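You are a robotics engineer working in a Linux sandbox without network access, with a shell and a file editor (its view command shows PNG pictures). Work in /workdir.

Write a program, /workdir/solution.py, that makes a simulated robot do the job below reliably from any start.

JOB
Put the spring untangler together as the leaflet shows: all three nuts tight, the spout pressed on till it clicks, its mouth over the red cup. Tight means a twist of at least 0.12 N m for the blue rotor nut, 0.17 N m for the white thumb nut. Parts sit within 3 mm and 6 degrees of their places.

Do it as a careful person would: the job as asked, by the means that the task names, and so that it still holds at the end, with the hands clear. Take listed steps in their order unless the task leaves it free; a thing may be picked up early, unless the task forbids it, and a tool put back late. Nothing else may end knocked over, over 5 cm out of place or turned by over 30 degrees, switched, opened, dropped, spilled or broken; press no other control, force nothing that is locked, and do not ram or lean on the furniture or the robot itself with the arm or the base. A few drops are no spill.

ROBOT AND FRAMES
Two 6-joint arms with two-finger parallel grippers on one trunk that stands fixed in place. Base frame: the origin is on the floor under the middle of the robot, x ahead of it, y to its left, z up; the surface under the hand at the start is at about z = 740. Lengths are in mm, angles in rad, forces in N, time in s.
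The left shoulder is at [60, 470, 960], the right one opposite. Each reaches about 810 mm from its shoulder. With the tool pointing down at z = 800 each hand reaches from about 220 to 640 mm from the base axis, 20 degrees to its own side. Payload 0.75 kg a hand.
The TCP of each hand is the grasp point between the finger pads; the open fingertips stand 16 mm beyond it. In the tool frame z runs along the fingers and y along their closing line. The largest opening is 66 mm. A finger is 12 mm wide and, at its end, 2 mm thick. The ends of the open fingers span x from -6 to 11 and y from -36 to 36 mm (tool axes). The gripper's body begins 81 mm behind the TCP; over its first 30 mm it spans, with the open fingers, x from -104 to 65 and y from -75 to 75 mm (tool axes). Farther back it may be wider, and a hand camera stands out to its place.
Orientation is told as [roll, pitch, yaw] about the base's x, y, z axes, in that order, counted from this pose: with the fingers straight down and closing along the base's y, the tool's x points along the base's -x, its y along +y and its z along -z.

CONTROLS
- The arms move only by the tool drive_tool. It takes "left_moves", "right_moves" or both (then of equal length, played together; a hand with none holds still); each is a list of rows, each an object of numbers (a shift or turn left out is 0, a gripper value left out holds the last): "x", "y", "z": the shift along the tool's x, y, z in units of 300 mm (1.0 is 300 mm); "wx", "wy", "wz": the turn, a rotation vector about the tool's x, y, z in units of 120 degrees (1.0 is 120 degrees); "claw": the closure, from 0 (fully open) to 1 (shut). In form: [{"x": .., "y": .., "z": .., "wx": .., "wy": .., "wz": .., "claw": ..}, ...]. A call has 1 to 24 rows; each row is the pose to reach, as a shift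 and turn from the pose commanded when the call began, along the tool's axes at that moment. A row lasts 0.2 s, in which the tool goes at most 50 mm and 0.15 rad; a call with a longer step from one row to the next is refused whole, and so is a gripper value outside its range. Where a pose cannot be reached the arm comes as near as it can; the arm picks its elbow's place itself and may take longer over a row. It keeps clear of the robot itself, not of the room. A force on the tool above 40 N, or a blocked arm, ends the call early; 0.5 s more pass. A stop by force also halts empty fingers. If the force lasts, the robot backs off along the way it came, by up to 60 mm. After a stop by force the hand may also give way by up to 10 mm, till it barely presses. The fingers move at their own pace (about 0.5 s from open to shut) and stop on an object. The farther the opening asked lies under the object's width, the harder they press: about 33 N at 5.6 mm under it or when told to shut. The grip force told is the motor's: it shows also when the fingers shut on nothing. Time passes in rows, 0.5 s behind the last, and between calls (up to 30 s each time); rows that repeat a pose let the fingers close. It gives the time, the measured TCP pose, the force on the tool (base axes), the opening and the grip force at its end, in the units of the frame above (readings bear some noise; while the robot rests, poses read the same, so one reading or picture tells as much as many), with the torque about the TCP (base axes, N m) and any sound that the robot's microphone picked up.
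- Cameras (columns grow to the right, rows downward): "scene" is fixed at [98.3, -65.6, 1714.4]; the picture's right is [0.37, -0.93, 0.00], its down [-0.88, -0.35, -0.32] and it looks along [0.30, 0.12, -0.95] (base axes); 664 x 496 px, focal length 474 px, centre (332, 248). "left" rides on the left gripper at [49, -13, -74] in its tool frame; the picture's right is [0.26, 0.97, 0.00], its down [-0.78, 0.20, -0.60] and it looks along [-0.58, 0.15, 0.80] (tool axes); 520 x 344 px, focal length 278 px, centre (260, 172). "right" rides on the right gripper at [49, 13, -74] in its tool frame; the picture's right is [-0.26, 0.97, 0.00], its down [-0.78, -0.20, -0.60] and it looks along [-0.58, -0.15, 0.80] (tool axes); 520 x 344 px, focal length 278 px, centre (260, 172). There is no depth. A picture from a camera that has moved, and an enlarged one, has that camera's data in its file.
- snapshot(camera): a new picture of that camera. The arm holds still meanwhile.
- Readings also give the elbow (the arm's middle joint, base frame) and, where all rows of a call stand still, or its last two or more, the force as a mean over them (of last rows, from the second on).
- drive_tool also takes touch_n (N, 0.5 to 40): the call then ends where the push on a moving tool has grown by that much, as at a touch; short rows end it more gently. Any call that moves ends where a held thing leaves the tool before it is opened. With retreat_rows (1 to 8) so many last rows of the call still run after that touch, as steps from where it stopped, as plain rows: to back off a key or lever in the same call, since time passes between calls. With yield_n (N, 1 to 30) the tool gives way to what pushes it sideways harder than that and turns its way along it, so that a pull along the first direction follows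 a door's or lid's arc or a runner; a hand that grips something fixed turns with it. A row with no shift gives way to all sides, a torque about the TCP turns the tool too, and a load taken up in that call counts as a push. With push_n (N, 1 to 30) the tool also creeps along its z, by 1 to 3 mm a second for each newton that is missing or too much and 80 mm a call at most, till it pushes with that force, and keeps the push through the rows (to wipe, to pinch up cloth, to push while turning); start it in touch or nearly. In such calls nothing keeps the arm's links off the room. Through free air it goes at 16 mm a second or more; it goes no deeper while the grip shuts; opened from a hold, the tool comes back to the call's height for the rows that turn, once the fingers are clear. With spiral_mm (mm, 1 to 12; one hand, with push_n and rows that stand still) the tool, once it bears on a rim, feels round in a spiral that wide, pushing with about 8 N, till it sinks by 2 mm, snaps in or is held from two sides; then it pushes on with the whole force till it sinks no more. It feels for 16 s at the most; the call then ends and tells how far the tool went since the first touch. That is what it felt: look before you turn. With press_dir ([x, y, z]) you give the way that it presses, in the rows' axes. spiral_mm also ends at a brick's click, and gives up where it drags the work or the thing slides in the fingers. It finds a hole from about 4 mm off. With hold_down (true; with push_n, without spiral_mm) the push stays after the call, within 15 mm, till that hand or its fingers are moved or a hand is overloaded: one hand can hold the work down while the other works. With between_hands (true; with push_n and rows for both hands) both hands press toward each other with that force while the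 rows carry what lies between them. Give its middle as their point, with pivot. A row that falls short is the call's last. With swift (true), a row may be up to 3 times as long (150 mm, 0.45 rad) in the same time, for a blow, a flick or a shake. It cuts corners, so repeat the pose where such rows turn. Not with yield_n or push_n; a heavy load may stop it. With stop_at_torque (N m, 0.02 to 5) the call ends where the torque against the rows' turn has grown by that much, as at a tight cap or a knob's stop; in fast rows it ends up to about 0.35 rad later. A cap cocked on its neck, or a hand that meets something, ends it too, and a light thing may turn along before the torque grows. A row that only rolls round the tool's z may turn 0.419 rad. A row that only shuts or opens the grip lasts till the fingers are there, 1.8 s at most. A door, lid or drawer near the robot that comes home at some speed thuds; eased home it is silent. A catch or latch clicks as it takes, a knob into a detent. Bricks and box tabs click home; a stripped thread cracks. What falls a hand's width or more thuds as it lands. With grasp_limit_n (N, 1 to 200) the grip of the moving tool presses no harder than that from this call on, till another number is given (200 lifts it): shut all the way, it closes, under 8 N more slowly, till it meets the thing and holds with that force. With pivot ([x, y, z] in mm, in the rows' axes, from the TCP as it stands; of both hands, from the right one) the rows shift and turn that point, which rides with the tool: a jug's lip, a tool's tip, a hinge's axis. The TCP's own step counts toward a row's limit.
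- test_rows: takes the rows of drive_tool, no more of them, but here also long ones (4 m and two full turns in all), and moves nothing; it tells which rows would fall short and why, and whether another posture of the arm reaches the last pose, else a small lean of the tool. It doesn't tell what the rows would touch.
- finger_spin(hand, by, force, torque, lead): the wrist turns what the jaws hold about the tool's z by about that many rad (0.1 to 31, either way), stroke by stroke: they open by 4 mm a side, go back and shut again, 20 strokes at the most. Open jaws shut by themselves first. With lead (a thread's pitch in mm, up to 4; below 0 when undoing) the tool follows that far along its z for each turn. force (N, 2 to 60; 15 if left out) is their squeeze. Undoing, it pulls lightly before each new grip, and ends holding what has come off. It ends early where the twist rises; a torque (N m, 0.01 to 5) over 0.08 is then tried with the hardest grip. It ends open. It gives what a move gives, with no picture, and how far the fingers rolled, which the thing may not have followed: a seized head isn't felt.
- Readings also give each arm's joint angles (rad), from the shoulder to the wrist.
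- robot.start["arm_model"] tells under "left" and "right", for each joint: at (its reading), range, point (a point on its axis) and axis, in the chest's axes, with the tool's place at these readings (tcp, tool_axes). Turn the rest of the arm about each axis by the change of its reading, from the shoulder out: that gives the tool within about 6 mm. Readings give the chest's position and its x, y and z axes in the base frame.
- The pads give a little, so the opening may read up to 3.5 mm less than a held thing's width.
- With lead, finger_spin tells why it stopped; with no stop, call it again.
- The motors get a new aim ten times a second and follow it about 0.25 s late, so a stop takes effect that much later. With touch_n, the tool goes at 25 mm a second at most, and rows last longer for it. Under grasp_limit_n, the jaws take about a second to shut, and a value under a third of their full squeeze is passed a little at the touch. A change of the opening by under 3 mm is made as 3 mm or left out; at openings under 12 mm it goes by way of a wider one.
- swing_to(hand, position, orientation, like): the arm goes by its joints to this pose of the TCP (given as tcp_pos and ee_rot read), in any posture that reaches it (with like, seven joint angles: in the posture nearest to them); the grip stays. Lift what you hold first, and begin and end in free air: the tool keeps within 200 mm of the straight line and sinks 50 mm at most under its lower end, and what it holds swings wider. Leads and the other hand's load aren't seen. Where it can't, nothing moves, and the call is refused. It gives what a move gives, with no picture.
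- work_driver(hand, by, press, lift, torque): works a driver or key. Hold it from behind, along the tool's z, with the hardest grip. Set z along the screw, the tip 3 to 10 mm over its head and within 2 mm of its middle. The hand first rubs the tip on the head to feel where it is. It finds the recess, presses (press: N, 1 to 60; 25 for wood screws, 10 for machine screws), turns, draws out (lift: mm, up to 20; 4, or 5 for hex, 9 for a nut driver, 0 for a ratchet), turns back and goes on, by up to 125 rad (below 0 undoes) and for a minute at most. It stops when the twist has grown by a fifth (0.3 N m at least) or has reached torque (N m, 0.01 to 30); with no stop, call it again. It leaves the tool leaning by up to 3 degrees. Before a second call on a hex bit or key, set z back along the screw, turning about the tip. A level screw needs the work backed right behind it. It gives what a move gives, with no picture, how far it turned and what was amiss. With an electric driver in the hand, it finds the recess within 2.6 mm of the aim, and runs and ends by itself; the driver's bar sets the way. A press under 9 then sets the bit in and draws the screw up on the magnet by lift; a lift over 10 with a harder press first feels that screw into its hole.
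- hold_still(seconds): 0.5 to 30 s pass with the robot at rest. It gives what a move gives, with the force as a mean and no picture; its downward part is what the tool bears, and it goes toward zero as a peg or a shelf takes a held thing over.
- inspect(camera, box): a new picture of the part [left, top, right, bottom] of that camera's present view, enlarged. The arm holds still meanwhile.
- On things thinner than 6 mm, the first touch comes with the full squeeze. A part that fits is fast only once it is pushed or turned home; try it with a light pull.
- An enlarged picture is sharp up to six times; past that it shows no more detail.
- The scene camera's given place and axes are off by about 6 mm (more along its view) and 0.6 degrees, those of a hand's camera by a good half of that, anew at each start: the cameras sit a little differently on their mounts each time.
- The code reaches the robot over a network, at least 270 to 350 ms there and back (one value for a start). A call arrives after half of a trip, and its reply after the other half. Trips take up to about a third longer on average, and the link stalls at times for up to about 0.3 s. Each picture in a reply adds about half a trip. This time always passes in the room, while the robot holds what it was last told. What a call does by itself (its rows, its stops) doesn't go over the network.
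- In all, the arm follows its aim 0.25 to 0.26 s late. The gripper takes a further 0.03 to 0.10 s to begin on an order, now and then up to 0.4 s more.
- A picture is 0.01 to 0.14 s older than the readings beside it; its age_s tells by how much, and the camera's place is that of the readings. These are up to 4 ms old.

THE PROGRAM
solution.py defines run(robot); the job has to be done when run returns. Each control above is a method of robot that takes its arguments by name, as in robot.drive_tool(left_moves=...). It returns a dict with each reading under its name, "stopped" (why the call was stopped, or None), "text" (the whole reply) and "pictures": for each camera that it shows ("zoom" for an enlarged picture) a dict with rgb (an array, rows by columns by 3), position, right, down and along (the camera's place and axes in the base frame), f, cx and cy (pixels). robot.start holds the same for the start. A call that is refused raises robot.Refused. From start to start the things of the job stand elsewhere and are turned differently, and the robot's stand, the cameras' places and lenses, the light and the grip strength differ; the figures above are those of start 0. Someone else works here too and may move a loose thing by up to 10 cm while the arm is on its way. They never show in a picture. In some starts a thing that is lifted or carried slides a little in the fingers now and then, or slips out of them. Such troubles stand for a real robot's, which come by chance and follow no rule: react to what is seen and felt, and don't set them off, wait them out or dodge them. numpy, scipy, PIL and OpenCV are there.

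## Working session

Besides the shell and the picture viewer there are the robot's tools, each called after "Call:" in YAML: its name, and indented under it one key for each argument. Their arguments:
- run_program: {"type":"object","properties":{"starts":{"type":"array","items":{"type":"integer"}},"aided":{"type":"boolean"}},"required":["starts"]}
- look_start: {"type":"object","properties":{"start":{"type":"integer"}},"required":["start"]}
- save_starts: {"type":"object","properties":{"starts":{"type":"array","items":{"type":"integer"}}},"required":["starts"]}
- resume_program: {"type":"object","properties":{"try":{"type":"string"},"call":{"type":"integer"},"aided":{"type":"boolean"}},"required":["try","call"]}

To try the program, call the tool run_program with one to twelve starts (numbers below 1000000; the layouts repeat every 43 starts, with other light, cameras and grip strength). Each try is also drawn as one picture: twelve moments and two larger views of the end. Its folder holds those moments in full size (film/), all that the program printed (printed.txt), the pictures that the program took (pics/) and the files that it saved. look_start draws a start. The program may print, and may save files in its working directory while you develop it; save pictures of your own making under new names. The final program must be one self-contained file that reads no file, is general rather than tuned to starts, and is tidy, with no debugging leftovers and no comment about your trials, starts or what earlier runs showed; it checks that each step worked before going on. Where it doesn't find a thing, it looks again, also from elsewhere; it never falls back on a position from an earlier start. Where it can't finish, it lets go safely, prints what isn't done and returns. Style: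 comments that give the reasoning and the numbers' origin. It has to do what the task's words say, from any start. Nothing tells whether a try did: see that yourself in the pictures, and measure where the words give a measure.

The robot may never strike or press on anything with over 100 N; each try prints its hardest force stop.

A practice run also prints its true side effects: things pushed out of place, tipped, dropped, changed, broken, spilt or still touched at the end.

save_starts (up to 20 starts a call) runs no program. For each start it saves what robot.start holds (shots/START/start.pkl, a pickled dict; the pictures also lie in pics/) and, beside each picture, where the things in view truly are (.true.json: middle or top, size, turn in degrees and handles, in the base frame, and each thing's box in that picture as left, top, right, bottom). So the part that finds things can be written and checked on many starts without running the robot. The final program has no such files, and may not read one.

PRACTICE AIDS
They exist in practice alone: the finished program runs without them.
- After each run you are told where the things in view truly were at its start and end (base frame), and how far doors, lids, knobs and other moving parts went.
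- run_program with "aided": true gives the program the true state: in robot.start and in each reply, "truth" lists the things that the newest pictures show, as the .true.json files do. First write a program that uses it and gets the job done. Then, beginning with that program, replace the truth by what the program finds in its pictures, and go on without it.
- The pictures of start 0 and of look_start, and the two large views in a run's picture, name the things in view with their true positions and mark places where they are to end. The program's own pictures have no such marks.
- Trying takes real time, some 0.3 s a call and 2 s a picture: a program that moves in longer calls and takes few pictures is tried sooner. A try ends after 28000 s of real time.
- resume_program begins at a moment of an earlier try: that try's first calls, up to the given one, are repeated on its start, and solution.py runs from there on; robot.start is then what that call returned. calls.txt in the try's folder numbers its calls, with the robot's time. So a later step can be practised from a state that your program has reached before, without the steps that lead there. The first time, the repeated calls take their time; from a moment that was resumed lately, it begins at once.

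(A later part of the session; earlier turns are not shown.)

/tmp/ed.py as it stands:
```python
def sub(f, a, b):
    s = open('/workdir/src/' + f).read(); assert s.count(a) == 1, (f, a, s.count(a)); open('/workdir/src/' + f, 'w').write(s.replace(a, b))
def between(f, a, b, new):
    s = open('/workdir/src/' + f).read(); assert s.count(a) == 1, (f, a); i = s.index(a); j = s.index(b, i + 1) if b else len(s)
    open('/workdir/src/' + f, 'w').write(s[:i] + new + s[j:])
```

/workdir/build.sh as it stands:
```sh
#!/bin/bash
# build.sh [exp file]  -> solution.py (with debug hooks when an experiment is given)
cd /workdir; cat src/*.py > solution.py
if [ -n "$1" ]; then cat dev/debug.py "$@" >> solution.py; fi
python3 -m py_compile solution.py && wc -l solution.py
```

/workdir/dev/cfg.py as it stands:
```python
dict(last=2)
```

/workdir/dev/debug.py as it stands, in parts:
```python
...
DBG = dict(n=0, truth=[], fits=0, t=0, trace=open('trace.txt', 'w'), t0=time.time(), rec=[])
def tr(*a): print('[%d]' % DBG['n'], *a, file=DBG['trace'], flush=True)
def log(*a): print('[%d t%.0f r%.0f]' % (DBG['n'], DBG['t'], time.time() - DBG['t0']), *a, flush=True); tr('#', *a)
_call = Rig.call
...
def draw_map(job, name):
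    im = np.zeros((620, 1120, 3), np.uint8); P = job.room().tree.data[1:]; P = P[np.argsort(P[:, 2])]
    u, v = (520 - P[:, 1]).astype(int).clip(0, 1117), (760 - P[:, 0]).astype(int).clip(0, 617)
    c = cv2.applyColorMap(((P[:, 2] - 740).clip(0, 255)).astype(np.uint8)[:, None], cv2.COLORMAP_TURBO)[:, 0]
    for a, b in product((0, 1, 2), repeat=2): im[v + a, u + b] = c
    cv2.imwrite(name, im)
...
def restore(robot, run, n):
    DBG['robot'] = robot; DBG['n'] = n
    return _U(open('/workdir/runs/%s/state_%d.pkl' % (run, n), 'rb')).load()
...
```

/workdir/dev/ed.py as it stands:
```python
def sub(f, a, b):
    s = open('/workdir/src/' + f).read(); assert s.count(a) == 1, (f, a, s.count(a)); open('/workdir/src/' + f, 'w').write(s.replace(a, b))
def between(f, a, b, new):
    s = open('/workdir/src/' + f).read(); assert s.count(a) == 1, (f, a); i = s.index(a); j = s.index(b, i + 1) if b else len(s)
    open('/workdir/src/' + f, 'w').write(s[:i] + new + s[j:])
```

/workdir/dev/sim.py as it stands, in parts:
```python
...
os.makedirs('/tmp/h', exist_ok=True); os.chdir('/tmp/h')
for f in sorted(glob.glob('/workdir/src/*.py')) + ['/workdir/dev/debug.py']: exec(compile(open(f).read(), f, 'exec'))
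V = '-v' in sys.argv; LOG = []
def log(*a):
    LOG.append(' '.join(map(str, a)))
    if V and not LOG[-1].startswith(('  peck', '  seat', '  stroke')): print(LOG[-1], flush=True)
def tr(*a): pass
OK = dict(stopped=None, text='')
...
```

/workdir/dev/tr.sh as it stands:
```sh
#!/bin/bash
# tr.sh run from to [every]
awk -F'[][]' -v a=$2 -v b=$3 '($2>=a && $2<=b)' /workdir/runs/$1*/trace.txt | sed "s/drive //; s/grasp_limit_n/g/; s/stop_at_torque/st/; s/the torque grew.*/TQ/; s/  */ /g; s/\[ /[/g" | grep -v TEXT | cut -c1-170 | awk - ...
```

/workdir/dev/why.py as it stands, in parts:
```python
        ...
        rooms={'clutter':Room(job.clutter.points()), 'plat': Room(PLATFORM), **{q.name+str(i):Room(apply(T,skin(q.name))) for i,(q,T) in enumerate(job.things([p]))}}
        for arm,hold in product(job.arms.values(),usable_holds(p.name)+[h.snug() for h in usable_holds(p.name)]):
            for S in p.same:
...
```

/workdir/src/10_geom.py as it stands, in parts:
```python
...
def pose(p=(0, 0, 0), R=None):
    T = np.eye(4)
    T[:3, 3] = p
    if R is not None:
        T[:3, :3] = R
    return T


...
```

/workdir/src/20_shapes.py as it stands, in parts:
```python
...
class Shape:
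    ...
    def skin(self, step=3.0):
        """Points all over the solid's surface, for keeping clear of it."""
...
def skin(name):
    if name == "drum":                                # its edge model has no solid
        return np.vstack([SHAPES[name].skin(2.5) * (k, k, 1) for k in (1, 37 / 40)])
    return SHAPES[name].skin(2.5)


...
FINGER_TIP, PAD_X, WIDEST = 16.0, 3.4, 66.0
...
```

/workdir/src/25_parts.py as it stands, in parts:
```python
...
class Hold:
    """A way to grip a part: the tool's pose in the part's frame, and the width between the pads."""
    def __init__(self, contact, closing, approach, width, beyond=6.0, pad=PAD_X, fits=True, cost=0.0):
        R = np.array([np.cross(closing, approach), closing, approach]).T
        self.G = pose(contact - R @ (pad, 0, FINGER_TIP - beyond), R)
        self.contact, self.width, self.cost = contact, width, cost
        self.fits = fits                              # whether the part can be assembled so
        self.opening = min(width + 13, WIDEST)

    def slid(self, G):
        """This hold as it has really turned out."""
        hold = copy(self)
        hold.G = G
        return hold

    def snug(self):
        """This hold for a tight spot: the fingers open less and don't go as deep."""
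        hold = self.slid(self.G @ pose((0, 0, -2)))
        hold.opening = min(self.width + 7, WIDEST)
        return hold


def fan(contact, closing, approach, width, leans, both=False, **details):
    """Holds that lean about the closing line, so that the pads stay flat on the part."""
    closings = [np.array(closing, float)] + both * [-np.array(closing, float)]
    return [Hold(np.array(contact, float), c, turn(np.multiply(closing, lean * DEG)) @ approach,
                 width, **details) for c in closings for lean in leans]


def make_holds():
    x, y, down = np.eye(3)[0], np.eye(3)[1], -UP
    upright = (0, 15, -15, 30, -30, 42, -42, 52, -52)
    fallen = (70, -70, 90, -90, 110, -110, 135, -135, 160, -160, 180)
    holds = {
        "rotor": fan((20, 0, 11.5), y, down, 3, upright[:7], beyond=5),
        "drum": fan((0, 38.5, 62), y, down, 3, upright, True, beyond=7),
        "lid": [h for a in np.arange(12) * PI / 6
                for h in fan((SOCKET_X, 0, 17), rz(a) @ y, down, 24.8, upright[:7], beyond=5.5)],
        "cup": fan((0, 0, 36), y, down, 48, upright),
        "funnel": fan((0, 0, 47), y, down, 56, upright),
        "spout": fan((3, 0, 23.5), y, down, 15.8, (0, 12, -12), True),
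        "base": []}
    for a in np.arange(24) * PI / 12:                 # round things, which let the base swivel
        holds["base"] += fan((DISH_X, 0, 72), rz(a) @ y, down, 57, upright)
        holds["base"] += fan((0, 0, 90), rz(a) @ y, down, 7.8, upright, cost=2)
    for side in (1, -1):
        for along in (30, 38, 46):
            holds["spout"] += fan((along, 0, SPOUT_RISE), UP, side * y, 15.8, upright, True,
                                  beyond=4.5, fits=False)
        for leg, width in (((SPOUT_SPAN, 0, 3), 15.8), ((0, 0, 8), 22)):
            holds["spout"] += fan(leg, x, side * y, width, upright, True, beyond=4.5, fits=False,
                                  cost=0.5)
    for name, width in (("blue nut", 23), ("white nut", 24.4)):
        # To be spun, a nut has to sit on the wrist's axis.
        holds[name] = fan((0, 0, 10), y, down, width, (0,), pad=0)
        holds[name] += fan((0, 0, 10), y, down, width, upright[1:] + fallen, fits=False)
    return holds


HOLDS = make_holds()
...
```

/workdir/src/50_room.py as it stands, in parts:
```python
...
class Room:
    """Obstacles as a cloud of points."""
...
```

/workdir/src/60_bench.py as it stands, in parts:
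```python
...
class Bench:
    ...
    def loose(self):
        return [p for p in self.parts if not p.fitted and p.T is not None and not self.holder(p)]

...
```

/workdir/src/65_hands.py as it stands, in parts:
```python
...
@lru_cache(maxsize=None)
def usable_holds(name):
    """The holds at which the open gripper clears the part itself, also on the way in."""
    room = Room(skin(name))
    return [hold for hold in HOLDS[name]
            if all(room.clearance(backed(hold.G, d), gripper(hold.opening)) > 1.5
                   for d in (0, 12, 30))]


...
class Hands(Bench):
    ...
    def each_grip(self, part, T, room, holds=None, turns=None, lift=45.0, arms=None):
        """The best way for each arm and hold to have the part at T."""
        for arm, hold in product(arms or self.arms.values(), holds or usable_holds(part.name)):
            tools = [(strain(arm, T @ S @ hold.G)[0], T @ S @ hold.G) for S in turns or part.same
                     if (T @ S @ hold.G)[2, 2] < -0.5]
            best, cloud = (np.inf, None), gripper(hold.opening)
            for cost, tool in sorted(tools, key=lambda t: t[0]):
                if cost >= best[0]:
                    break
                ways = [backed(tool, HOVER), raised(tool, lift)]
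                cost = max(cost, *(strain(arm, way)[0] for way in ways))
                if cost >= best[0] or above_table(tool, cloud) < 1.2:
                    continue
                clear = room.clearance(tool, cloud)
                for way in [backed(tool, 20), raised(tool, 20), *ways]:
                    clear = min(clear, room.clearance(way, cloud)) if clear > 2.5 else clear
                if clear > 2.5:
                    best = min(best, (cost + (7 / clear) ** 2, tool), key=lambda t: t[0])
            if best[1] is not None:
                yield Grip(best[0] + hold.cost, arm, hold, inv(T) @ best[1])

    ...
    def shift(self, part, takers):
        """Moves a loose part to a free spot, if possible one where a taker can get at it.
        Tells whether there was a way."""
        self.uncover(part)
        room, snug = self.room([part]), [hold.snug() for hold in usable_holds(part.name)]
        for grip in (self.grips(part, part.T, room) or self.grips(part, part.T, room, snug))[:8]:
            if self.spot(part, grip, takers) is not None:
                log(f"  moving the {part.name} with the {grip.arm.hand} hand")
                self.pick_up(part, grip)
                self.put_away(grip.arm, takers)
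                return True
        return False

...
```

```bash
cd /workdir && grep -n "def rotor" -A22 src/20_shapes.py; grep -n "^ROTOR\|ROTOR_HEIGHT" src/20_shapes.py | head -3; grep -n "def skin" -A14 src/20_shapes.py | head -50
```

```text
184:def rotor_shape():
185-    s = Shape()
186-    s.cone(0, 0, 0, 4, 29, outline=False)
187-    s.circle(0, 0, 4, 29)
188-    s.cone(0, 0, 4, ROTOR_HEIGHT, 9)
189-    s.circle(0, 0, ROTOR_HEIGHT, 9, step=1)
190-    s.circle(0, 0, ROTOR_HEIGHT, 4.15, step=1)
191-    s.block((-28, -1.5, 0), (28, 1.5, 14))
192-    s.block((-1.5, -28, 0), (1.5, 28, 14))
193-    for k in range(4):
194-        for side in (1.5, -1.5):
195-            s.line(rz(k * PI / 2) @ (10, side, 14), rz(k * PI / 2) @ (28, side, 14))
196-    s.paint_ring("orange", 0, 0, 4, 24, 16)
197-    s.paint_ring("orange", 0, 0, ROTOR_HEIGHT, 6.5, 6)
198-    s.bottom("orange", 29, 4.15)
199-    return s
200-
201-
202-def nut_shape(colour, r, height, boss):
203-    s = Shape()
204-    s.cone(0, 0, 0, 5.6, boss, outline=False)
205-    s.cone(0, 0, 5.6, height, r)
206-    s.circle(0, 0, height, r, step=1)
141:ROTOR_HEIGHT, DRUM_HEIGHT, LID_THICK = 16.0, 70.0, 8.0
188:    s.cone(0, 0, 4, ROTOR_HEIGHT, 9)
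189:    s.circle(0, 0, ROTOR_HEIGHT, 9, step=1)
117:    def skin(self, step=3.0):
118-        """Points all over the solid's surface, for keeping clear of it."""
119-        out = []
120-        for x, y, z0, z1, r0, r1 in self.cones or self.limbs:
121-            rings = [(z0 + t * (z1 - z0), r0 + t * (r1 - r0))
122-                     for t in np.linspace(0, 1, int((z1 - z0) / step) + 2)]
123-            if self.cones:
124-                rings += [(z1, r) for r in np.arange(0, r1, step)]
125-            for z, r in rings:
126-                a = np.linspace(0, 2 * PI, int(2 * PI * r / step) + 4)
127-                out.append(np.c_[x + r * np.cos(a), y + r * np.sin(a), z + 0 * a])
128-        for a, b, c in (triangle for *_, triangles in self.blocks for triangle in triangles):
129-            for t in np.linspace(0, 1, int(max(norm(b - a), norm(c - a)) / step) + 2):
130-                out.append(np.linspace(a + t * (b - a), a + t * (c - a),
131-                                       int(t * norm(c - b) / step) + 2))
--
331:def skin(name):
332-    if name == "drum":                                # its edge model has no solid
333-        return np.vstack([SHAPES[name].skin(2.5) * (k, k, 1) for k in (1, 37 / 40)])
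334-    return SHAPES[name].skin(2.5)
335-
336-
337-def size_of(name):
338-    return np.ptp(skin(name), axis=0).max() / 2
339-
340-
341-def colour_of(name):
342-    colours = SHAPES[name].colours
343-    return max(colours, key=colours.count)
344-
345-
```

```bash
cd /workdir && export OMP_NUM_THREADS=1 OPENBLAS_NUM_THREADS=1; cat > /tmp/e.py <<'EOF'
exec(open('/workdir/dev/ed.py').read())
sub('25_parts.py','''        self.contact, self.width, self.cost = contact, width, cost
        self.fits = fits                              # whether the part can be assembled so
        self.opening = min(width + 13, WIDEST)
''','''        self.contact, self.width, self.beyond, self.cost = contact, width, beyond, cost
        self.fits = fits                              # whether the part can be assembled so
        self.opening, self.margin = min(width + 13, WIDEST), 2.5      # margin: to its neighbours
''')
sub('25_parts.py','''        hold = self.slid(self.G @ pose((0, 0, -2)))
        hold.opening = min(self.width + 7, WIDEST)
''','''        hold = self.slid(self.G @ pose((0, 0, 2.5 - self.beyond)))
        hold.opening, hold.margin = self.width + 6.5, 1.4
''')
sub('25_parts.py','''        "rotor": fan((20, 0, 11.5), y, down, 3, upright[:7], beyond=5),
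''','''        "rotor": (fan((20, 0, 11.5), y, down, 3, upright[:3], beyond=5)
                  + fan((21, 0, 11.5), y, down, 3, upright[:7], True, beyond=2.5, fits=False, cost=1)),
''')
sub('65_hands.py','''def usable_holds(name):
    """The holds at which the open gripper clears the part itself, also on the way in."""
    room = Room(skin(name))
    return [hold for hold in HOLDS[name]
''','''def usable_holds(name, snug=False):
    """The holds at which the open gripper clears the part itself, also on the way in."""
    room = Room(skin(name))
    return [hold for hold in (map(Hold.snug, HOLDS[name]) if snug else HOLDS[name])
''')
sub('65_hands.py','''if clear > 2.5 else clear
                if clear > 2.5:''','''if clear > hold.margin else clear
                if clear > hold.margin:''')
sub('65_hands.py','''[hold.snug() for hold in usable_holds(part.name)]''','''usable_holds(part.name, snug=True)''')
EOF
python3 /tmp/e.py; sed -i 's/+\[h.snug() for h in usable_holds(p.name)\]/+usable_holds(p.name,True)/' dev/why.py; python3 dev/sim.py 0 102 104 108 105 203
```

```text
0 ok 10s [-62  65] left the shaft | drum,bn,wn 
102 ok 16s [-62 147] left the dish | bn,drum,lid,rotor,wn,wn,cup 
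104 ok 14s [-95  55] left the shaft | rotor,spout,funnel,bn,wn,wn 
108 ok 14s [-44  82] left the dish | drum,spout,rotor,bn,funnel 
105 ok 11s [-98  70] left the shaft | bn,wn,wn 
203 FAIL 2s  |  TROUBLE there is no way to draw the base into reach
ok 5 of 6 moves 4.0
```

```bash
cd /workdir && export OMP_NUM_THREADS=1 OPENBLAS_NUM_THREADS=1; python3 - <<'EOF'
s=open('dev/debug.py').read()
a="def log(*a): print('[%d t%.0f r%.0f]' % (DBG['n'], DBG['t'], time.time() - DBG['t0']), *a, flush=True); tr('#', *a)"
b='''def log(*a):
    tr('#', *a); line = '[%d t%.0f] ' % (DBG['n'], DBG['t']) + ' '.join(map(str, a)); open('log.txt', 'a').write(line + '\\n')
    if str(a[0]).startswith(('END', 'Traceback')): print(line, flush=True)'''
assert a in s; open('dev/debug.py','w').write(s.replace(a,b))
EOF
python3 dev/sim.py -q 1-9 200-209 300-309 400-409 500-509; echo "dict()" > dev/cfg.py; ./build.sh dev/full.py
```

```text
203 FAIL 2s  |  TROUBLE there is no way to draw the base into reach
507 ok 13s [-61 -66] right the shaft | bn,cup,wn TROUBLE the left arm has no clear way
ok 48 of 49 moves 3.7
2756 solution.py
```

Call:
run_program:
  starts: [10,11,12,13,14,15,16,17]

```text
start 10: the program ran to its end; ended at 658 s after 415 calls; force stops 0; side effects: none; picture: runs/028_start10/film.png
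truly, at the start (base frame, mm): untangler base middle [504.0, -11.0, 823.0], turned -94.0 degrees; orange rotor middle [307.0, 34.0, 748.0], turned -47.0 degrees; clear drum middle [535.0, 146.0, 775.0], turned -92.0 degrees; black drum lid middle [411.0, 195.0, 751.0], turned -99.0 degrees; red catch cup middle [293.0, -233.0, 764.0], turned 109.0 degrees; yellow funnel middle [473.0, -211.0, 766.0], turned -155.0 degrees; blue rotor nut middle [386.0, 96.0, 747.0], turned 151.0 degrees; white thumb nut middle [394.0, -181.0, 747.0], turned -141.0 degrees; white thumb nut middle [571.0, -292.0, 747.0], turned 153.0 degrees; grey outlet spout middle [354.0, -86.0, 749.0], turned 131.0 degrees; brass thumb nut middle [463.0, -333.0, 747.0], turned -90.0 degrees; steel lever middle [330.0, -393.0, 754.0], turned 180.0 degrees; peg board middle [548.0, -178.0, 759.0], turned -96.0 degrees; ram bar middle [400.0, -390.0, 747.0], turned -90.0 degrees; red spacer middle [523.0, -335.0, 750.0], turned -90.0 degrees; brass thumb nut middle [463.0, -393.0, 747.0], turned -90.0 degrees
truly, at the end (base frame, mm): untangler base middle [420.0, 84.0, 823.0], turned -78.0 degrees; orange rotor middle [413.0, 117.0, 829.0], turned 86.0 degrees; clear drum middle [290.0, 208.0, 775.0], turned -91.0 degrees; black drum lid middle [548.0, 209.0, 751.0], turned -120.0 degrees; red catch cup middle [293.0, -233.0, 764.0], turned 109.0 degrees; yellow funnel middle [473.0, -211.0, 766.0], turned -155.0 degrees; blue rotor nut middle [288.0, 118.0, 747.0], turned -148.0 degrees; white thumb nut middle [394.0, -181.0, 747.0], turned -141.0 degrees; white thumb nut middle [571.0, -292.0, 747.0], turned 153.0 degrees; grey outlet spout middle [354.0, -86.0, 749.0], turned 131.0 degrees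; steel lever middle [330.0, -393.0, 754.0], turned 180.0 degrees; black ball knob middle [330.0, -540.0, 753.0], turned -90.0 degrees; ram bar middle [400.0, -390.0, 747.0], turned -90.0 degrees; brass die middle [400.0, -540.0, 751.0], turned -90.0 degrees; brass thumb nut middle [463.0, -393.0, 747.0], turned -90.0 degrees; brass thumb nut middle [463.0, -333.0, 747.0], turned -90.0 degrees
[415 t586] END at step 4 of 14

start 11: the program ran to its end; ended at 676 s after 460 calls; force stops 0; side effects: none; picture: runs/028_start11/film.png
truly, at the start (base frame, mm): untangler base middle [480.0, -1.0, 823.0], turned 89.0 degrees; orange rotor middle [354.0, -66.0, 748.0], turned -76.0 degrees; clear drum middle [499.0, 172.0, 775.0], turned -143.0 degrees; black drum lid middle [284.0, 118.0, 751.0], turned 11.0 degrees; red catch cup middle [262.0, -205.0, 764.0], turned -34.0 degrees; yellow funnel middle [620.0, -189.0, 758.0], turned 140.0 degrees; blue rotor nut middle [363.0, -154.0, 747.0], turned -127.0 degrees; white thumb nut middle [379.0, 58.0, 747.0], turned 134.0 degrees; white thumb nut middle [348.0, -204.0, 747.0], turned 160.0 degrees; grey outlet spout middle [334.0, -48.0, 758.0], turned -17.0 degrees; peg board middle [528.0, -194.0, 759.0], turned -73.0 degrees; brass thumb nut middle [413.0, -383.0, 747.0], turned -90.0 degrees; red spacer middle [473.0, -385.0, 750.0], turned -90.0 degrees; ram bar middle [350.0, -440.0, 747.0], turned -90.0 degrees
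truly, at the end (base frame, mm): untangler base middle [480.0, -1.0, 823.0], turned 89.0 degrees; orange rotor middle [347.0, -61.0, 748.0], turned -73.0 degrees; clear drum middle [499.0, 172.0, 775.0], turned -143.0 degrees; black drum lid middle [284.0, 118.0, 751.0], turned 11.0 degrees; red catch cup middle [262.0, -205.0, 764.0], turned -34.0 degrees; yellow funnel middle [620.0, -189.0, 758.0], turned 140.0 degrees; blue rotor nut middle [363.0, -154.0, 747.0], turned -127.0 degrees; white thumb nut middle [379.0, 58.0, 747.0], turned 134.0 degrees; white thumb nut middle [348.0, -204.0, 747.0], turned 160.0 degrees; grey outlet spout middle [261.0, -9.0, 749.0], turned 75.0 degrees; steel lever middle [280.0, -443.0, 754.0], turned 180.0 degrees; ram bar middle [350.0, -440.0, 747.0], turned -90.0 degrees; brass thumb nut middle [413.0, -383.0, 747.0], turned -90.0 degrees; brass thumb nut middle [413.0, -443.0, 747.0], turned -90.0 degrees; black ball knob middle [280.0, -590.0, 753.0], turned -90.0 degrees; brass die middle [350.0, -590.0, 751.0], turned -90.0 degrees
[460 t676] END at step 2 of 14

start 12: the program ran to its end; ended at 1634 s after 958 calls; force stops 0; side effects: none; picture: runs/028_start12/film.png
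truly, at the start (base frame, mm): untangler base middle [489.0, 85.0, 823.0], turned 180.0 degrees; orange rotor middle [311.0, 209.0, 748.0], turned -35.0 degrees; clear drum middle [588.0, 251.0, 775.0], turned -75.0 degrees; black drum lid middle [450.0, 242.0, 751.0], turned -85.0 degrees; red catch cup middle [320.0, -51.0, 764.0], turned -145.0 degrees; yellow funnel middle [587.0, -112.0, 766.0], turned 59.0 degrees; blue rotor nut middle [337.0, -123.0, 747.0], turned -99.0 degrees; white thumb nut middle [300.0, 303.0, 747.0], turned 172.0 degrees; white thumb nut middle [327.0, 46.0, 747.0], turned 32.0 degrees; grey outlet spout middle [430.0, -174.0, 749.0], turned 123.0 degrees; peg board middle [517.0, -64.0, 759.0], turned -79.0 degrees; brass thumb nut middle [463.0, -233.0, 747.0], turned -90.0 degrees; steel lever middle [330.0, -293.0, 754.0], turned 180.0 degrees; ram bar middle [400.0, -290.0, 747.0], turned -90.0 degrees; brass thumb nut middle [463.0, -293.0, 747.0], turned -90.0 degrees; red spacer middle [523.0, -235.0, 750.0], turned -90.0 degrees
truly, at the end (base frame, mm): untangler base middle [405.0, 147.0, 823.0], turned 171.0 degrees; orange rotor middle [439.0, 142.0, 829.0], turned -159.0 degrees; clear drum middle [439.0, 142.0, 847.0], turned -68.0 degrees; black drum lid middle [439.0, 142.0, 893.0], turned 171.0 degrees; red catch cup middle [348.0, 155.0, 836.0], turned -121.0 degrees; yellow funnel middle [456.0, 139.0, 913.0], turned 110.0 degrees; white thumb nut middle [430.0, 91.0, 897.0], turned -169.0 degrees; white thumb nut middle [446.0, 193.0, 897.0], turned -50.0 degrees; grey outlet spout middle [383.0, 150.0, 907.0], turned 171.0 degrees; black ball knob middle [330.0, -440.0, 753.0], turned -90.0 degrees;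 steel lever middle [330.0, -293.0, 754.0], turned 180.0 degrees; brass die middle [400.0, -440.0, 751.0], turned -90.0 degrees; ram bar middle [400.0, -290.0, 747.0], turned -90.0 degrees; brass thumb nut middle [463.0, -293.0, 747.0], turned -90.0 degrees; blue bridge middle [382.0, -610.0, 765.0], turned -90.0 degrees; brass thumb nut middle [463.0, -233.0, 747.0], turned -90.0 degrees
[958 t1634] END at step 14 of 14

start 13: the program ran to its end; ended at 1224 s after 722 calls; force stops 0; side effects: none; picture: runs/028_start13/film.png
truly, at the start (base frame, mm): untangler base middle [555.0, -11.0, 823.0], turned -111.0 degrees; orange rotor middle [454.0, 166.0, 748.0], turned 0.0 degrees; clear drum middle [572.0, 186.0, 775.0], turned -91.0 degrees; black drum lid middle [351.0, 156.0, 751.0], turned -14.0 degrees; red catch cup middle [423.0, -275.0, 764.0], turned 98.0 degrees; yellow funnel middle [329.0, -212.0, 766.0], turned -162.0 degrees; blue rotor nut middle [411.0, -4.0, 747.0], turned 45.0 degrees; white thumb nut middle [412.0, -65.0, 747.0], turned 120.0 degrees; white thumb nut middle [366.0, -215.0, 747.0], turned 115.0 degrees; grey outlet spout middle [347.0, -76.0, 749.0], turned -18.0 degrees; peg board middle [535.0, -201.0, 759.0], turned -90.0 degrees; brass thumb nut middle [463.0, -333.0, 747.0], turned -90.0 degrees; ram bar middle [400.0, -390.0, 747.0], turned -90.0 degrees; steel lever middle [330.0, -393.0, 754.0], turned -180.0 degrees; red spacer middle [523.0, -335.0, 750.0], turned -90.0 degrees; brass thumb nut middle [463.0, -393.0, 747.0], turned -90.0 degrees
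truly, at the end (base frame, mm): untangler base middle [439.0, 101.0, 823.0], turned -77.0 degrees; orange rotor middle [431.0, 134.0, 829.0], turned 87.0 degrees; clear drum middle [432.0, 142.0, 850.0], turned -87.0 degrees; black drum lid middle [575.0, 214.0, 751.0], turned -105.0 degrees; red catch cup middle [423.0, -275.0, 764.0], turned 98.0 degrees; yellow funnel middle [329.0, -212.0, 766.0], turned -162.0 degrees; blue rotor nut middle [431.0, 134.0, 844.0], turned -160.0 degrees; white thumb nut middle [412.0, -65.0, 747.0], turned 120.0 degrees; white thumb nut middle [366.0, -215.0, 747.0], turned 115.0 degrees; grey outlet spout middle [347.0, -76.0, 749.0], turned -18.0 degrees; steel lever middle [330.0, -393.0, 754.0], turned -180.0 degrees; black ball knob middle [330.0, -540.0, 753.0], turned -90.0 degrees; ram bar middle [400.0, -390.0, 747.0], turned -90.0 degrees; brass die middle [400.0, -540.0, 751.0], turned -90.0 degrees; brass thumb nut middle [463.0, -393.0, 747.0], turned -90.0 degrees; brass thumb nut middle [463.0, -333.0, 747.0], turned -90.0 degrees
[722 t1206] END at step 5 of 14

start 14: the program ran to its end; ended at 2000 s after 1559 calls; force stops 0; side effects: unt lid on the floor; picture: runs/028_start14/film.png
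truly, at the start (base frame, mm): untangler base middle [523.0, 12.0, 823.0], turned -3.0 degrees; orange rotor middle [342.0, -2.0, 748.0], turned -71.0 degrees; clear drum middle [545.0, 153.0, 775.0], turned -149.0 degrees; black drum lid middle [407.0, 170.0, 751.0], turned -90.0 degrees; red catch cup middle [409.0, -255.0, 764.0], turned 86.0 degrees; yellow funnel middle [356.0, -145.0, 766.0], turned 32.0 degrees; blue rotor nut middle [305.0, 88.0, 747.0], turned -39.0 degrees; white thumb nut middle [273.0, -230.0, 747.0], turned 120.0 degrees; white thumb nut middle [362.0, 77.0, 747.0], turned 87.0 degrees; grey outlet spout middle [543.0, -199.0, 753.0], turned 50.0 degrees; peg board middle [487.0, -146.0, 759.0], turned -107.0 degrees; brass thumb nut middle [463.0, -333.0, 747.0], turned -90.0 degrees; ram bar middle [400.0, -390.0, 747.0], turned -90.0 degrees; red spacer middle [523.0, -335.0, 750.0], turned -90.0 degrees; steel lever middle [330.0, -393.0, 754.0], turned 180.0 degrees; brass thumb nut middle [463.0, -393.0, 747.0], turned -90.0 degrees
truly, at the end (base frame, mm): untangler base middle [459.0, 117.0, 823.0], turned -18.0 degrees; orange rotor middle [427.0, 128.0, 829.0], turned -4.0 degrees; clear drum middle [427.0, 127.0, 847.0], turned 61.0 degrees; red catch cup middle [409.0, -255.0, 764.0], turned 86.0 degrees; yellow funnel middle [356.0, -145.0, 766.0], turned 32.0 degrees; blue rotor nut middle [426.0, 128.0, 844.0], turned 42.0 degrees; white thumb nut middle [273.0, -230.0, 747.0], turned 120.0 degrees; white thumb nut middle [513.0, 224.0, 747.0], turned 132.0 degrees; grey outlet spout middle [543.0, -199.0, 753.0], turned 50.0 degrees; steel lever middle [330.0, -393.0, 754.0], turned 180.0 degrees; black ball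 knob middle [330.0, -540.0, 753.0], turned -90.0 degrees; ram bar middle [400.0, -390.0, 747.0], turned -90.0 degrees; brass die middle [400.0, -540.0, 751.0], turned -90.0 degrees; brass thumb nut middle [463.0, -393.0, 747.0], turned -90.0 degrees; brass thumb nut middle [463.0, -333.0, 747.0], turned -90.0 degrees; red spacer middle [523.0, -390.0, 750.0], turned -90.0 degrees
[1559 t2000] END at step 6 of 14

start 15: the program ran to its end; ended at 2360 s after 1660 calls; force stops 0; side effects: unt lid on the floor; picture: runs/028_start15/film.png
truly, at the start (base frame, mm): untangler base middle [460.0, -64.0, 823.0], turned -90.0 degrees; orange rotor middle [287.0, 30.0, 748.0], turned -30.0 degrees; clear drum middle [547.0, 110.0, 775.0], turned -67.0 degrees; black drum lid middle [389.0, 140.0, 751.0], turned -95.0 degrees; red catch cup middle [325.0, -61.0, 764.0], turned 45.0 degrees; yellow funnel middle [335.0, -184.0, 766.0], turned 66.0 degrees; blue rotor nut middle [581.0, -104.0, 747.0], turned 126.0 degrees; white thumb nut middle [258.0, -216.0, 747.0], turned 104.0 degrees; white thumb nut middle [232.0, -295.0, 747.0], turned -98.0 degrees; grey outlet spout middle [427.0, -201.0, 749.0], turned -137.0 degrees; return spring middle [530.0, -385.0, 762.0], turned -90.0 degrees; red spacer middle [473.0, -385.0, 750.0], turned -90.0 degrees; return spring middle [530.0, -440.0, 762.0], turned -90.0 degrees; brass thumb nut middle [413.0, -383.0, 747.0], turned -90.0 degrees; red spacer middle [473.0, -440.0, 750.0], turned -90.0 degrees; brass thumb nut middle [413.0, -443.0, 747.0], turned -90.0 degrees
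truly, at the end (base frame, mm): untangler base middle [398.0, 67.0, 823.0], turned -68.0 degrees; orange rotor middle [385.0, 98.0, 829.0], turned 97.0 degrees; clear drum middle [385.0, 98.0, 847.0], turned -17.0 degrees; black drum lid middle [385.0, 626.0, 11.0], turned -94.0 degrees; red catch cup middle [247.0, 15.0, 764.0], turned 135.0 degrees; yellow funnel middle [335.0, -184.0, 766.0], turned 66.0 degrees; blue rotor nut middle [385.0, 98.0, 844.0], turned 59.0 degrees; white thumb nut middle [258.0, -216.0, 747.0], turned 104.0 degrees; white thumb nut middle [232.0, -295.0, 747.0], turned -98.0 degrees; grey outlet spout middle [427.0, -201.0, 749.0], turned -137.0 degrees; steel lever middle [280.0, -443.0, 754.0], turned 180.0 degrees; ram bar middle [350.0, -440.0, 747.0], turned -90.0 degrees; brass thumb nut middle [413.0, -383.0, 747.0], turned -90.0 degrees; brass thumb nut middle [413.0, -443.0, 747.0], turned -90.0 degrees; black ball knob middle [280.0, -590.0, 753.0], turned -90.0 degrees; brass die middle [350.0, -590.0, 751.0], turned -90.0 degrees
[1660 t2359] END at step 6 of 14

start 16: the program ran to its end; ended at 1217 s after 678 calls; force stops 0; side effects: none; picture: runs/028_start16/film.png
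truly, at the start (base frame, mm): untangler base middle [517.0, -8.0, 823.0], turned -148.0 degrees; orange rotor middle [289.0, 42.0, 748.0], turned -95.0 degrees; clear drum middle [565.0, 173.0, 775.0], turned -85.0 degrees; black drum lid middle [441.0, 197.0, 751.0], turned -179.0 degrees; red catch cup middle [292.0, -239.0, 764.0], turned -179.0 degrees; yellow funnel middle [482.0, -181.0, 766.0], turned -102.0 degrees; blue rotor nut middle [351.0, 33.0, 747.0], turned -96.0 degrees; white thumb nut middle [278.0, -67.0, 747.0], turned -70.0 degrees; white thumb nut middle [378.0, -256.0, 747.0], turned 121.0 degrees; grey outlet spout middle [333.0, -116.0, 749.0], turned -124.0 degrees; brass thumb nut middle [463.0, -333.0, 747.0], turned -90.0 degrees; peg board middle [558.0, -204.0, 759.0], turned -89.0 degrees; red spacer middle [523.0, -335.0, 750.0], turned -90.0 degrees; ram bar middle [400.0, -390.0, 747.0], turned -90.0 degrees; brass thumb nut middle [463.0, -393.0, 747.0], turned -90.0 degrees; return spring middle [580.0, -335.0, 762.0], turned -90.0 degrees
truly, at the end (base frame, mm): untangler base middle [375.0, -124.0, 823.0], turned -148.0 degrees; orange rotor middle [405.0, -106.0, 829.0], turned -162.0 degrees; clear drum middle [404.0, -105.0, 847.0], turned -148.0 degrees; black drum lid middle [405.0, -106.0, 893.0], turned -148.0 degrees; red catch cup middle [292.0, -239.0, 764.0], turned -179.0 degrees; yellow funnel middle [482.0, -181.0, 766.0], turned -102.0 degrees; blue rotor nut middle [404.0, -106.0, 844.0], turned 177.0 degrees; white thumb nut middle [278.0, -67.0, 747.0], turned -70.0 degrees; white thumb nut middle [432.0, -150.0, 898.0], turned -166.0 degrees; grey outlet spout middle [284.0, -28.0, 749.0], turned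 -179.0 degrees; steel lever middle [330.0, -393.0, 754.0], turned 180.0 degrees; black ball knob middle [330.0, -540.0, 753.0], turned -90.0 degrees; ram bar middle [400.0, -390.0, 747.0], turned -90.0 degrees; brass die middle [400.0, -540.0, 751.0], turned -90.0 degrees; brass thumb nut middle [463.0, -393.0, 747.0], turned -90.0 degrees; brass thumb nut middle [463.0, -333.0, 747.0], turned -90.0 degrees
[678 t1152] END at step 8 of 14

start 17: the program ran to its end; ended at 1514 s after 873 calls; force stops 0; side effects: none; picture: runs/028_start17/film.png
truly, at the start (base frame, mm): untangler base middle [483.0, 49.0, 823.0], turned 81.0 degrees; orange rotor middle [309.0, 105.0, 748.0], turned 123.0 degrees; clear drum middle [529.0, 255.0, 775.0], turned -22.0 degrees; black drum lid middle [359.0, 237.0, 751.0], turned -98.0 degrees; red catch cup middle [367.0, -75.0, 764.0], turned 90.0 degrees; yellow funnel middle [270.0, -165.0, 766.0], turned 135.0 degrees; blue rotor nut middle [351.0, -170.0, 747.0], turned 177.0 degrees; white thumb nut middle [353.0, -2.0, 747.0], turned -60.0 degrees; white thumb nut middle [238.0, 100.0, 747.0], turned 75.0 degrees; grey outlet spout middle [559.0, -198.0, 755.0], turned -117.0 degrees; leaflet middle [738.0, 66.0, 873.0], turned -95.0 degrees; brass thumb nut middle [413.0, -283.0, 747.0], turned -90.0 degrees; peg board middle [493.0, -169.0, 759.0], turned -77.0 degrees; steel lever middle [280.0, -343.0, 754.0], turned 180.0 degrees; ram bar middle [350.0, -340.0, 747.0], turned -90.0 degrees; red spacer middle [473.0, -285.0, 750.0], turned -90.0 degrees
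truly, at the end (base frame, mm): untangler base middle [418.0, 141.0, 823.0], turned 96.0 degrees; orange rotor middle [422.0, 107.0, 829.0], turned -9.0 degrees; clear drum middle [422.0, 108.0, 847.0], turned -92.0 degrees; black drum lid middle [422.0, 108.0, 893.0], turned 96.0 degrees; red catch cup middle [412.0, 199.0, 836.0], turned 113.0 degrees; yellow funnel middle [424.0, 89.0, 913.0], turned 171.0 degrees; blue rotor nut middle [422.0, 107.0, 844.0], turned -162.0 degrees; white thumb nut middle [474.0, 113.0, 897.0], turned 155.0 degrees; white thumb nut middle [370.0, 102.0, 897.0], turned -107.0 degrees; grey outlet spout middle [416.0, 163.0, 907.0], turned 97.0 degrees; steel lever middle [280.0, -343.0, 754.0], turned 180.0 degrees; black ball knob middle [280.0, -490.0, 753.0], turned -90.0 degrees; ram bar middle [350.0, -340.0, 747.0], turned -90.0 degrees; brass die middle [350.0, -490.0, 751.0], turned -90.0 degrees; brass thumb nut middle [413.0, -343.0, 747.0], turned -90.0 degrees; brass thumb nut middle [413.0, -283.0, 747.0], turned -90.0 degrees
[873 t1514] END at step 14 of 14
```

```bash
cd /workdir && cat > dev/lg.sh <<'EOF'
#!/bin/bash
# lg.sh run [from] [to] : the log without detail lines
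awk -F'[][ ]' -v a=${2:-0} -v b=${3:-99999} '($2>=a && $2<=b)' /workdir/runs/$1*/log.txt | grep -v "  peck\|  seat\|  stroke\|  turned\|  tighten\|  press \|off/tilt\|  drawn" | sed 's/  */ /g; s/ t[0-9]*\]/]/; s/STEP \([0-9]*\).*/S\1/; s/the //g; s/ with \(.\)[a-z]* hand/ \1/' | cut -c1-150 | tr '\n' ' '; echo
EOF
chmod +x dev/lg.sh; for s in 10 11 12 13 16 17; do echo "== $s"; dev/lg.sh 028_start$s; done
```

```text
== 10
[0] S0 [87] calibrated on 1 + 16 + 16 views, which miss by 0.9 to 2.7 standard deviations [88] S1 [142] S2 [142] moving blue nut l [182] moving drum l [204] moving lid l [225] drawing base by [-98. 139.] mm l [246] drawing base by [-86. 84.] mm l [274] drawing base by [-36. 35.] mm l [301] S3 [306] there is no room for fingers at rotor [369] S4 [369] no hand can get at blue nut [379] no hand can get at blue nut [388] no hand can get at blue nut [397] no hand can get at blue nut [406] no hand can get at blue nut [415] no hand can get at blue nut [415] END at step 4 of 14 
== 11
[0] S0 [85] calibrated on 1 + 16 + 16 views, which miss by 0.9 to 4.6 standard deviations [86] S1 [142] S2 [142] moving spout r [176] moving rotor r [193] fingers didn't close on rotor as they should [205] moving rotor r [245] fingers didn't close on rotor as they should [257] moving rotor r [299] fingers didn't close on rotor as they should [311] moving rotor r [352] fingers didn't close on rotor as they should [364] moving rotor r [406] fingers didn't close on rotor as they should [418] moving rotor r [458] fingers didn't close on rotor as they should [460] END at step 2 of 14 
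== 12
[0] S0 [86] calibrated on 1 + 16 + 15 views, which miss by 0.9 to 7.4 standard deviations [87] S1 [138] S2 [138] moving rotor l [163] moving lid l [191] drawing base by [-117. 55.] mm l [224] drawing base by [-43. 28.] mm l [249] S3 [284] S4 [284] moving blue nut r [459] S5 [492] S6 [561] S7 [561] moving white nut l [687] S8 [780] S9 [808] S10 [848] S11 [864] passing spout to left hand [903] S12 [942] S13 [958] END at step 14 of 14 
== 13
[0] S0 [87] calibrated on 1 + 16 + 16 views, which miss by 1.0 to 2.9 standard deviations [88] S1 [142] S2 [142] moving rotor l [152] rotor isn't where it was [176] moving rotor l [203] moving blue nut r [227] moving drum l [259] moving lid l [286] drawing base by [-165. 146.] mm l [327] drawing base by [-67. 60.] mm l [354] S3 [396] S4 [402] there is no room for fingers at blue nut [417] moving blue nut l [572] S5 [591] drum has slipped out of fingers [654] no hand can get at drum [696] no hand can get at drum [706] no hand can get at drum [714] no hand can get at drum [722] no hand can get at drum [722] END at step 5 of 14 
== 16
[0] S0 [86] calibrated on 1 + 16 + 16 views, which miss by 0.8 to 4.5 standard deviations [87] S1 [138] S2 [138] moving spout r [167] drawing base by [-141. -111.] mm r [200] drawing base by [-73. -52.] mm r [231] S3 [294] S4 [431] S5 [472] S6 [558] S7 [641] S8 [647] there is no room for fingers at white nut [658] no hand can get at white nut [663] no hand can get at white nut [668] no hand can get at white nut [673] no hand can get at white nut [678] no hand can get at white nut [678] END at step 8 of 14 
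== 17
[0] S0 [85] calibrated on 1 + 16 + 15 views, which miss by 1.3 to 2.9 standard deviations [86] S1 [140] S2 [140] moving lid l [165] drawing base by [-62. 126.] mm l [191] drawing base by [-36. 71.] mm l [222] S3 [262] S4 [262] moving blue nut r [421] S5 [461] S6 [506] S7 [576] S8 [674] S9 [703] S10 [746] S11 [762] passing spout to left hand [813] S12 [857] S13 [873] END at step 14 of 14 
```

```bash
cd /workdir && for s in 14 15; do echo "== $s"; dev/lg.sh 028_start$s; done; grep -h "  drawn\|drawing" runs/028_start1*/log.txt | sed 's/  */ /g; s/\(\.[0-9][0-9]\)[0-9]*/\1/g' | cut -c1-110
```

```text
== 14
[0] S0 [88] calibrated on 1 + 16 + 16 views, which miss by 1.0 to 5.0 standard deviations [89] S1 [142] S2 [142] moving drum l [165] moving lid l [188] lid isn't where it was [290] moving white nut l [316] drawing base by [-83. 125.] mm l [347] drawing base by [-41. 57.] mm l [373] S3 [432] S4 [671] S5 [710] S6 [801] lid is nowhere to be seen [984] lid is nowhere to be seen [1152] lid is nowhere to be seen [1312] moving lid l [1318] lid isn't where it was [1462] no hand can get at lid [1557] no hand can get at lid [1559] END at step 6 of 14 
== 15
[0] S0 [105] calibrated on 1 + 16 + 13 views, which miss by 1.0 to 2.4 standard deviations [106] S1 [171] S2 [171] moving lid l [195] lid isn't where it was [297] drawing base by [-68. 156.] mm l [327] moving rotor l [352] drawing base by [-66. 75.] mm l [384] S3 [384] moving cup r [405] moving rotor r [471] S4 [471] moving blue nut r [641] S5 [684] S6 [769] lid is nowhere to be seen [947] lid is nowhere to be seen [1119] lid is nowhere to be seen [1300] lid is nowhere to be seen [1485] lid is nowhere to be seen [1658] lid is nowhere to be seen [1660] END at step 6 of 14 
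[225 t348] drawing the base by [-98. 139.] mm with the left hand
[238 t370] drawn [-3.86 3.48] -0.37 [ 0. 0. -4.58] [-1.5 0.7 0.2] False
[246 t379] drawing the base by [-86. 84.] mm with the left hand
[261 t403] drawn [-1.19 0.15] 2.11 [-1.59 1.71 -0.23] [ 15.6 -14.6 5.7] True
[265 t408] drawn [4.29 1.97] 1.47 [-2.9 4.71 -1.68] [ 15.8 -14.2 5. ] True
[266 t414] drawn [2.34 2.56] 1.35 [ 0. 0. -3.01] [ 1.3 0.1 -0.2] False
[274 t424] drawing the base by [-36. 35.] mm with the left hand
[290 t449] drawn [-0.55 -1.19] 1.94 [-0.97 3.98 -2.23] [ 13.8 -11.8 3.9] True
[294 t454] drawn [5.41 1.03] 2.05 [-2.57 7.1 -2.62] [ 16. -15.3 4.5] True
[191 t281] drawing the base by [-117. 55.] mm with the left hand
[208 t302] drawn [ 1.26 -7.39] 2.25 [-0.98 0.96 -3.04] [ 16. -10.9 4.8] True
[212 t307] drawn [ -0.78 -10.26] 5.68 [-3.46 3.3 -4.5 ] [17.2 -9.5 1.9] True
[216 t312] drawn [-4.48 -9.88] 7.52 [-7.18 6.99 -6.72] [14.9 -7.6 0.3] True
[224 t328] drawing the base by [-43. 28.] mm with the left hand
[242 t355] drawn [-0.49 -4.86] 1.10 [-5.62 7.17 -6.77] [ 12.2 -12. 0.8] True
[286 t461] drawing the base by [-165. 146.] mm with the left hand
[308 t492] drawn [-3.59 -1.15] 5.70 [ 0.64 1.1 -0.2 ] [ 18.7 -15.6 6.1] True
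[312 t499] drawn [-2.19 0.84] 11.39 [-0.75 3.62 -0.11] [ 18.2 -12.9 6.4] True
[316 t505] drawn [2.14 3.64] 15.00 [-0.66 5.32 -0.26] [ 19.9 -11.3 5.5] True
[320 t511] drawn [5.2 3.13] 18.71 [-1.05 6.75 -1.3 ] [ 18.4 -10.3 2.8] True
[327 t524] drawing the base by [-67. 60.] mm with the left hand
[343 t549] drawn [-0.17 -2.41] 0.58 [-2.1 4.28 -2.31] [ 15.8 -14.5 6.8] True
[347 t554] drawn [5.27 0.25] 0.39 [-3.14 6.13 -2.78] [ 16.4 -14. 3.5] True
[316 t424] drawing the base by [-83. 125.] mm with the left hand
[333 t448] drawn [0.05 1.61] -4.27 [-2.04 0.43 0.06] [ 10.6 -19. 8.2] True
[336 t454] drawn [4.93 2.62] -5.14 [-3.39 0.9 -0.19] [ 12.7 -19.7 8.1] True
[340 t458] drawn [ 8.76 -0.82] -7.36 [-8.26 2.91 -2.86] [ 12. -17.2 6. ] True
[347 t471] drawing the base by [-41. 57.] mm with the left hand
[362 t494] drawn [1.38 4.13] 0.35 [-3.51 1.19 -1.73] [ 9.8 -16.7 7.1] True
[366 t498] drawn [7.22 5.16] 2.08 [-6.17 3.31 -2.15] [ 13.5 -17.7 6.5] True
[297 t399] drawing the base by [-68. 156.] mm with the left hand
[318 t440] drawn [-6.02 6.39] 7.00 [-0.3 2.01 -0.24] [ 8.8 -17.6 6.6] True
[319 t446] drawn [-10.11 12.64] 6.01 [ 0. -0. -3.39] [-0.1 0.3 0.1] False
[352 t503] drawing the base by [-66. 75.] mm with the left hand
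[369 t528] drawn [-2.99 1.49] 5.21 [-0.69 1.53 -1.78] [ 15.5 -15.4 7. ] True
[373 t534] drawn [3.2 2.79] 5.40 [-2.27 3.82 -1.98] [ 15.7 -14.4 6. ] True
[377 t539] drawn [ 5.93 -0.37] 4.44 [-3.92 6.98 -4.03] [ 13.1 -12.6 3.8] True
[167 t255] drawing the base by [-141. -111.] mm with the right hand
[185 t281] drawn [2.87 3.46] -1.07 [-3.39 -2.79 -4.95] [15.4 11.6 2.3] True
[189 t286] drawn [-3.09 4.16] -2.32 [-4.25 -3.52 -5.7 ] [16.2 12.8 0.8] True
[193 t292] drawn [-1. 3.98] -2.38 [-4.72 -4.36 -6.27] [14.2 11.8 -1.8] True
[200 t306] drawing the base by [-73. -52.] mm with the right hand
[216 t332] drawn [2.32 2.1 ] -0.85 [-2.23 -2.02 -2.63] [17.1 11.1 5.2] True
[220 t337] drawn [-0.64 2.67] -2.17 [-3.59 -3.88 -5.53] [16.3 11.3 0.4] True
[224 t342] drawn [0.83 1.23] -1.42 [-4.63 -4.47 -6.35] [13.8 9.4 0.6] True
[165 t239] drawing the base by [-62. 126.] mm with the left hand
[180 t260] drawn [0.16 1.85] 0.24 [-4.01 3.12 -5.15] [ 12.2 -18.1 4.8] True
[184 t266] drawn [0.26 5.38] -4.80 [-5.36 3.66 -6.56] [ 10.6 -14.5 0.9] True
[191 t279] drawing the base by [-36. 71.] mm with the left hand
[211 t307] drawn [3.28 6.61] -1.64 [-2.87 2.96 -4.99] [ 10.8 -15.8 2.3] True
[215 t312] drawn [-2.51 5.71] -3.81 [-4.41 4.9 -6.45] [ 11. -16.7 -0.3] True
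```

```bash
cd /workdir && export OMP_NUM_THREADS=1 OPENBLAS_NUM_THREADS=1; dev/tr.sh 028_start15 186 196 | head -24; ls runs/028_start10/*.pkl runs/028_start16/*.pkl | xargs -n1 basename | tr '\n' ' '; echo; dev/tr.sh 028_start11 186 194
```

```text
[186] fit lid left f377 e0.77 p1.00 n154 [2.18 2.67 2.48] [0.74 -0.71 0.01] [388.37 138.53 778.88] 0.1s
[187] l 6 [372.4 256. 799.1] F [5.8 -3.7 -4.1] M [0.1 0.2 0.03] o 23.8 32.8 
[188] fit lid left f374 e0.79 p1.00 n153 [0.28 -0.24 0.63] [-0.48 0.34 -0.3 ] [369.44 239.43 770.24] 0.1s
[189] l 7 [370.8 257.9 771.2] F [-1.7 1.1 2.1] M [0.11 0.12 -0.01] o 23.8 33.2 
[189] home True 0
[190] l 4 [371.4 258. 767. ] F [-2.9 3.9 8.6] M [-0.21 0.27 -0.04] o 23.8 33.0 
[191] l 2 [371.3 257.8 764.6] F [1.5 -0.4 2.1] M [0.08 0.17 -0.01] o 37.9 0.0 {'g': 200} 
[192] l 7 [371.4 256.6 783.8] F [0.7 -1. -4.5] M [-0.07 -0.19 -0.03] o 37.9 0.1 
[193] l 5 [371.7 256.6 817.7] F [1.2 -0.1 -4.2] M [-0.17 -0.18 0.04] o 37.9 0.1 
[194] fit lid left f503 e0.37 p0.56 n190 [2.2 4.1 -0.1] [0.12 -0.01 4.26] [373.05 239.47 737.59] 0.1s
[195] fit lid left f428 e0.29 p0.55 n283 [-0.51 22.6 5.07] [-7.44 2.08 16.24] [391.53 242.25 742.76] 0.1s
[195] # the lid isn't where it was
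[196] l 12 [249.6 399.6 1100.1] F [0.5 -1.5 -2.9] M [-0.03 -0.24 -0.02] o 37.9 0.1 
homes.pkl moves.pkl state_0.pkl state_142.pkl state_301.pkl state_369.pkl state_88.pkl homes.pkl moves.pkl state_0.pkl state_138.pkl state_231.pkl state_294.pkl state_431.pkl state_472.pkl state_558.pkl state_641.pkl state_87.pkl 
[186] fit rotor right f645 e0.68 p1.00 n195 [-0.04 0.3 -0.33] [0.01 -0.05 0.09] [353.84 -67.08 739.52] 0.3s
[187] r 7 [335.8 -53.1 769.2] F [-1. -1.1 7.3] M [-0.19 0.06 -0.03] o 15.3 0.0 
[188] r 1 [334.3 -55.8 760. ] F [-0.9 -1.6 2.5] M [0.06 -0.11 -0.04] o 15.5 0.1 
[189] r 1 [333.6 -56.7 762.3] F [4. 6.7 -4.4] M [0.07 -0.1 -0.02] o 15.5 0.1 
[189] home True 2
[190] r 2 [333.8 -56.2 763.5] F [4.1 6.5 -4.4] M [0.13 -0.1 -0.01] o 0.0 22.6 {'g': 200} 
[191] r 2 [333. -57.5 763.2] F [5.1 6.1 -4.2] M [-0.06 0.04 0.02] o 16.0 0.0 {'g': 200} 
[192] r 7 [333.7 -55.3 784.2] F [0.5 1.7 -3.7] M [0.14 -0.13 -0.02] o 16.0 0.0 
[193] r 5 [334.8 -54. 819.5] F [0.8 1.6 -4.2] M [0.2 -0.08 -0.02] o 16.0 0.0 
[193] # the fingers didn't close on the rotor as they should
[194] r 24 [273.1 -379.2 1096.1] F [3.8 1. 1.5] M [0.04 -0.23 -0.02] o 16.0 0.1 
```

```bash
cd /workdir && export OMP_NUM_THREADS=1 OPENBLAS_NUM_THREADS=1; cat > dev/st.py <<'EOF'
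# st.py run call name : why can't this part be gripped in a saved state; draws the map to pics/a.png
import sys; RUN, N, NAME = sys.argv[1], int(sys.argv[2]), sys.argv[3]; sys.argv=['x']
exec(open('/workdir/dev/sim.py').read().split("if __name__")[0])
job = restore(None, RUN, N); job.__class__ = Sim
draw_map(job, '/tmp/h/m.png'); cv2.imwrite('/workdir/pics/a.png', cv2.imread('/tmp/h/m.png')[60:, 100:900])
exec('for p in job.loose():' + open('/workdir/dev/why.py').read().split('for p in job.loose():')[1])
EOF
python3 dev/st.py 028_start16 641 "white nut"; cp pics/a.png pics/b.png;  python3 dev/st.py 028_start10 369 "blue nut"; python3 -c "
import cv2,numpy as np
cv2.imwrite('pics/a.png',np.hstack([cv2.imread('pics/a.png'),cv2.imread('pics/b.png')]))"
```

```text
white nut [285.17 -67.5  740.  ] 2.0685298661436124e-05 grips 6
498 reachable; holds 20 of 20
11.2 7.5 left [ 0.  0. 10.] 4.0 open 30.9 way 0 {}
11.2 7.5 right [ 0.  0. 10.] 0.3 open 30.9 way 0 {}
10.8 7.5 left [ 0.  0. 10.] 3.8 open 30.9 way 0 {}
10.8 7.5 right [ 0.  0. 10.] 0.6 open 30.9 way 0 {}
10.7 7.5 left [ 0.  0. 10.] 3.9 open 30.9 way 4 {}
10.7 7.5 right [ 0.  0. 10.] 0.4 open 30.9 way 4 {}
blue nut [290.26 118.07 740.09] 3.52019892386405e-06 grips 0
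412 reachable; holds 20 of 20
-3.0 6.4 left [ 0.  0. 10.] 0.2 open 29.5 way 1 {'clutter': -3.0, 'base0': -2.5}
-3.1 4.3 right [ 0.  0. 10.] 5.1 open 29.5 way 0 {'clutter': -3.1, 'base0': 3.1}
-3.5 4.9 right [ 0.  0. 10.] 3.3 open 29.5 way 0 {'clutter': -3.5, 'base0': 1.2}
-3.5 4.9 left [ 0.  0. 10.] inf open 29.5 way 0 {'clutter': -3.5, 'base0': 2.3, 'spout7': 5.8}
-3.5 4.9 right [ 0.  0. 10.] 3.3 open 29.5 way 0 {'clutter': -3.5, 'base0': 2.3, 'spout7': 5.8}
-3.6 7.6 left [ 0.  0. 10.] 0.2 open 29.5 way 0 {'clutter': -3.6, 'drum2': 2.5}
```

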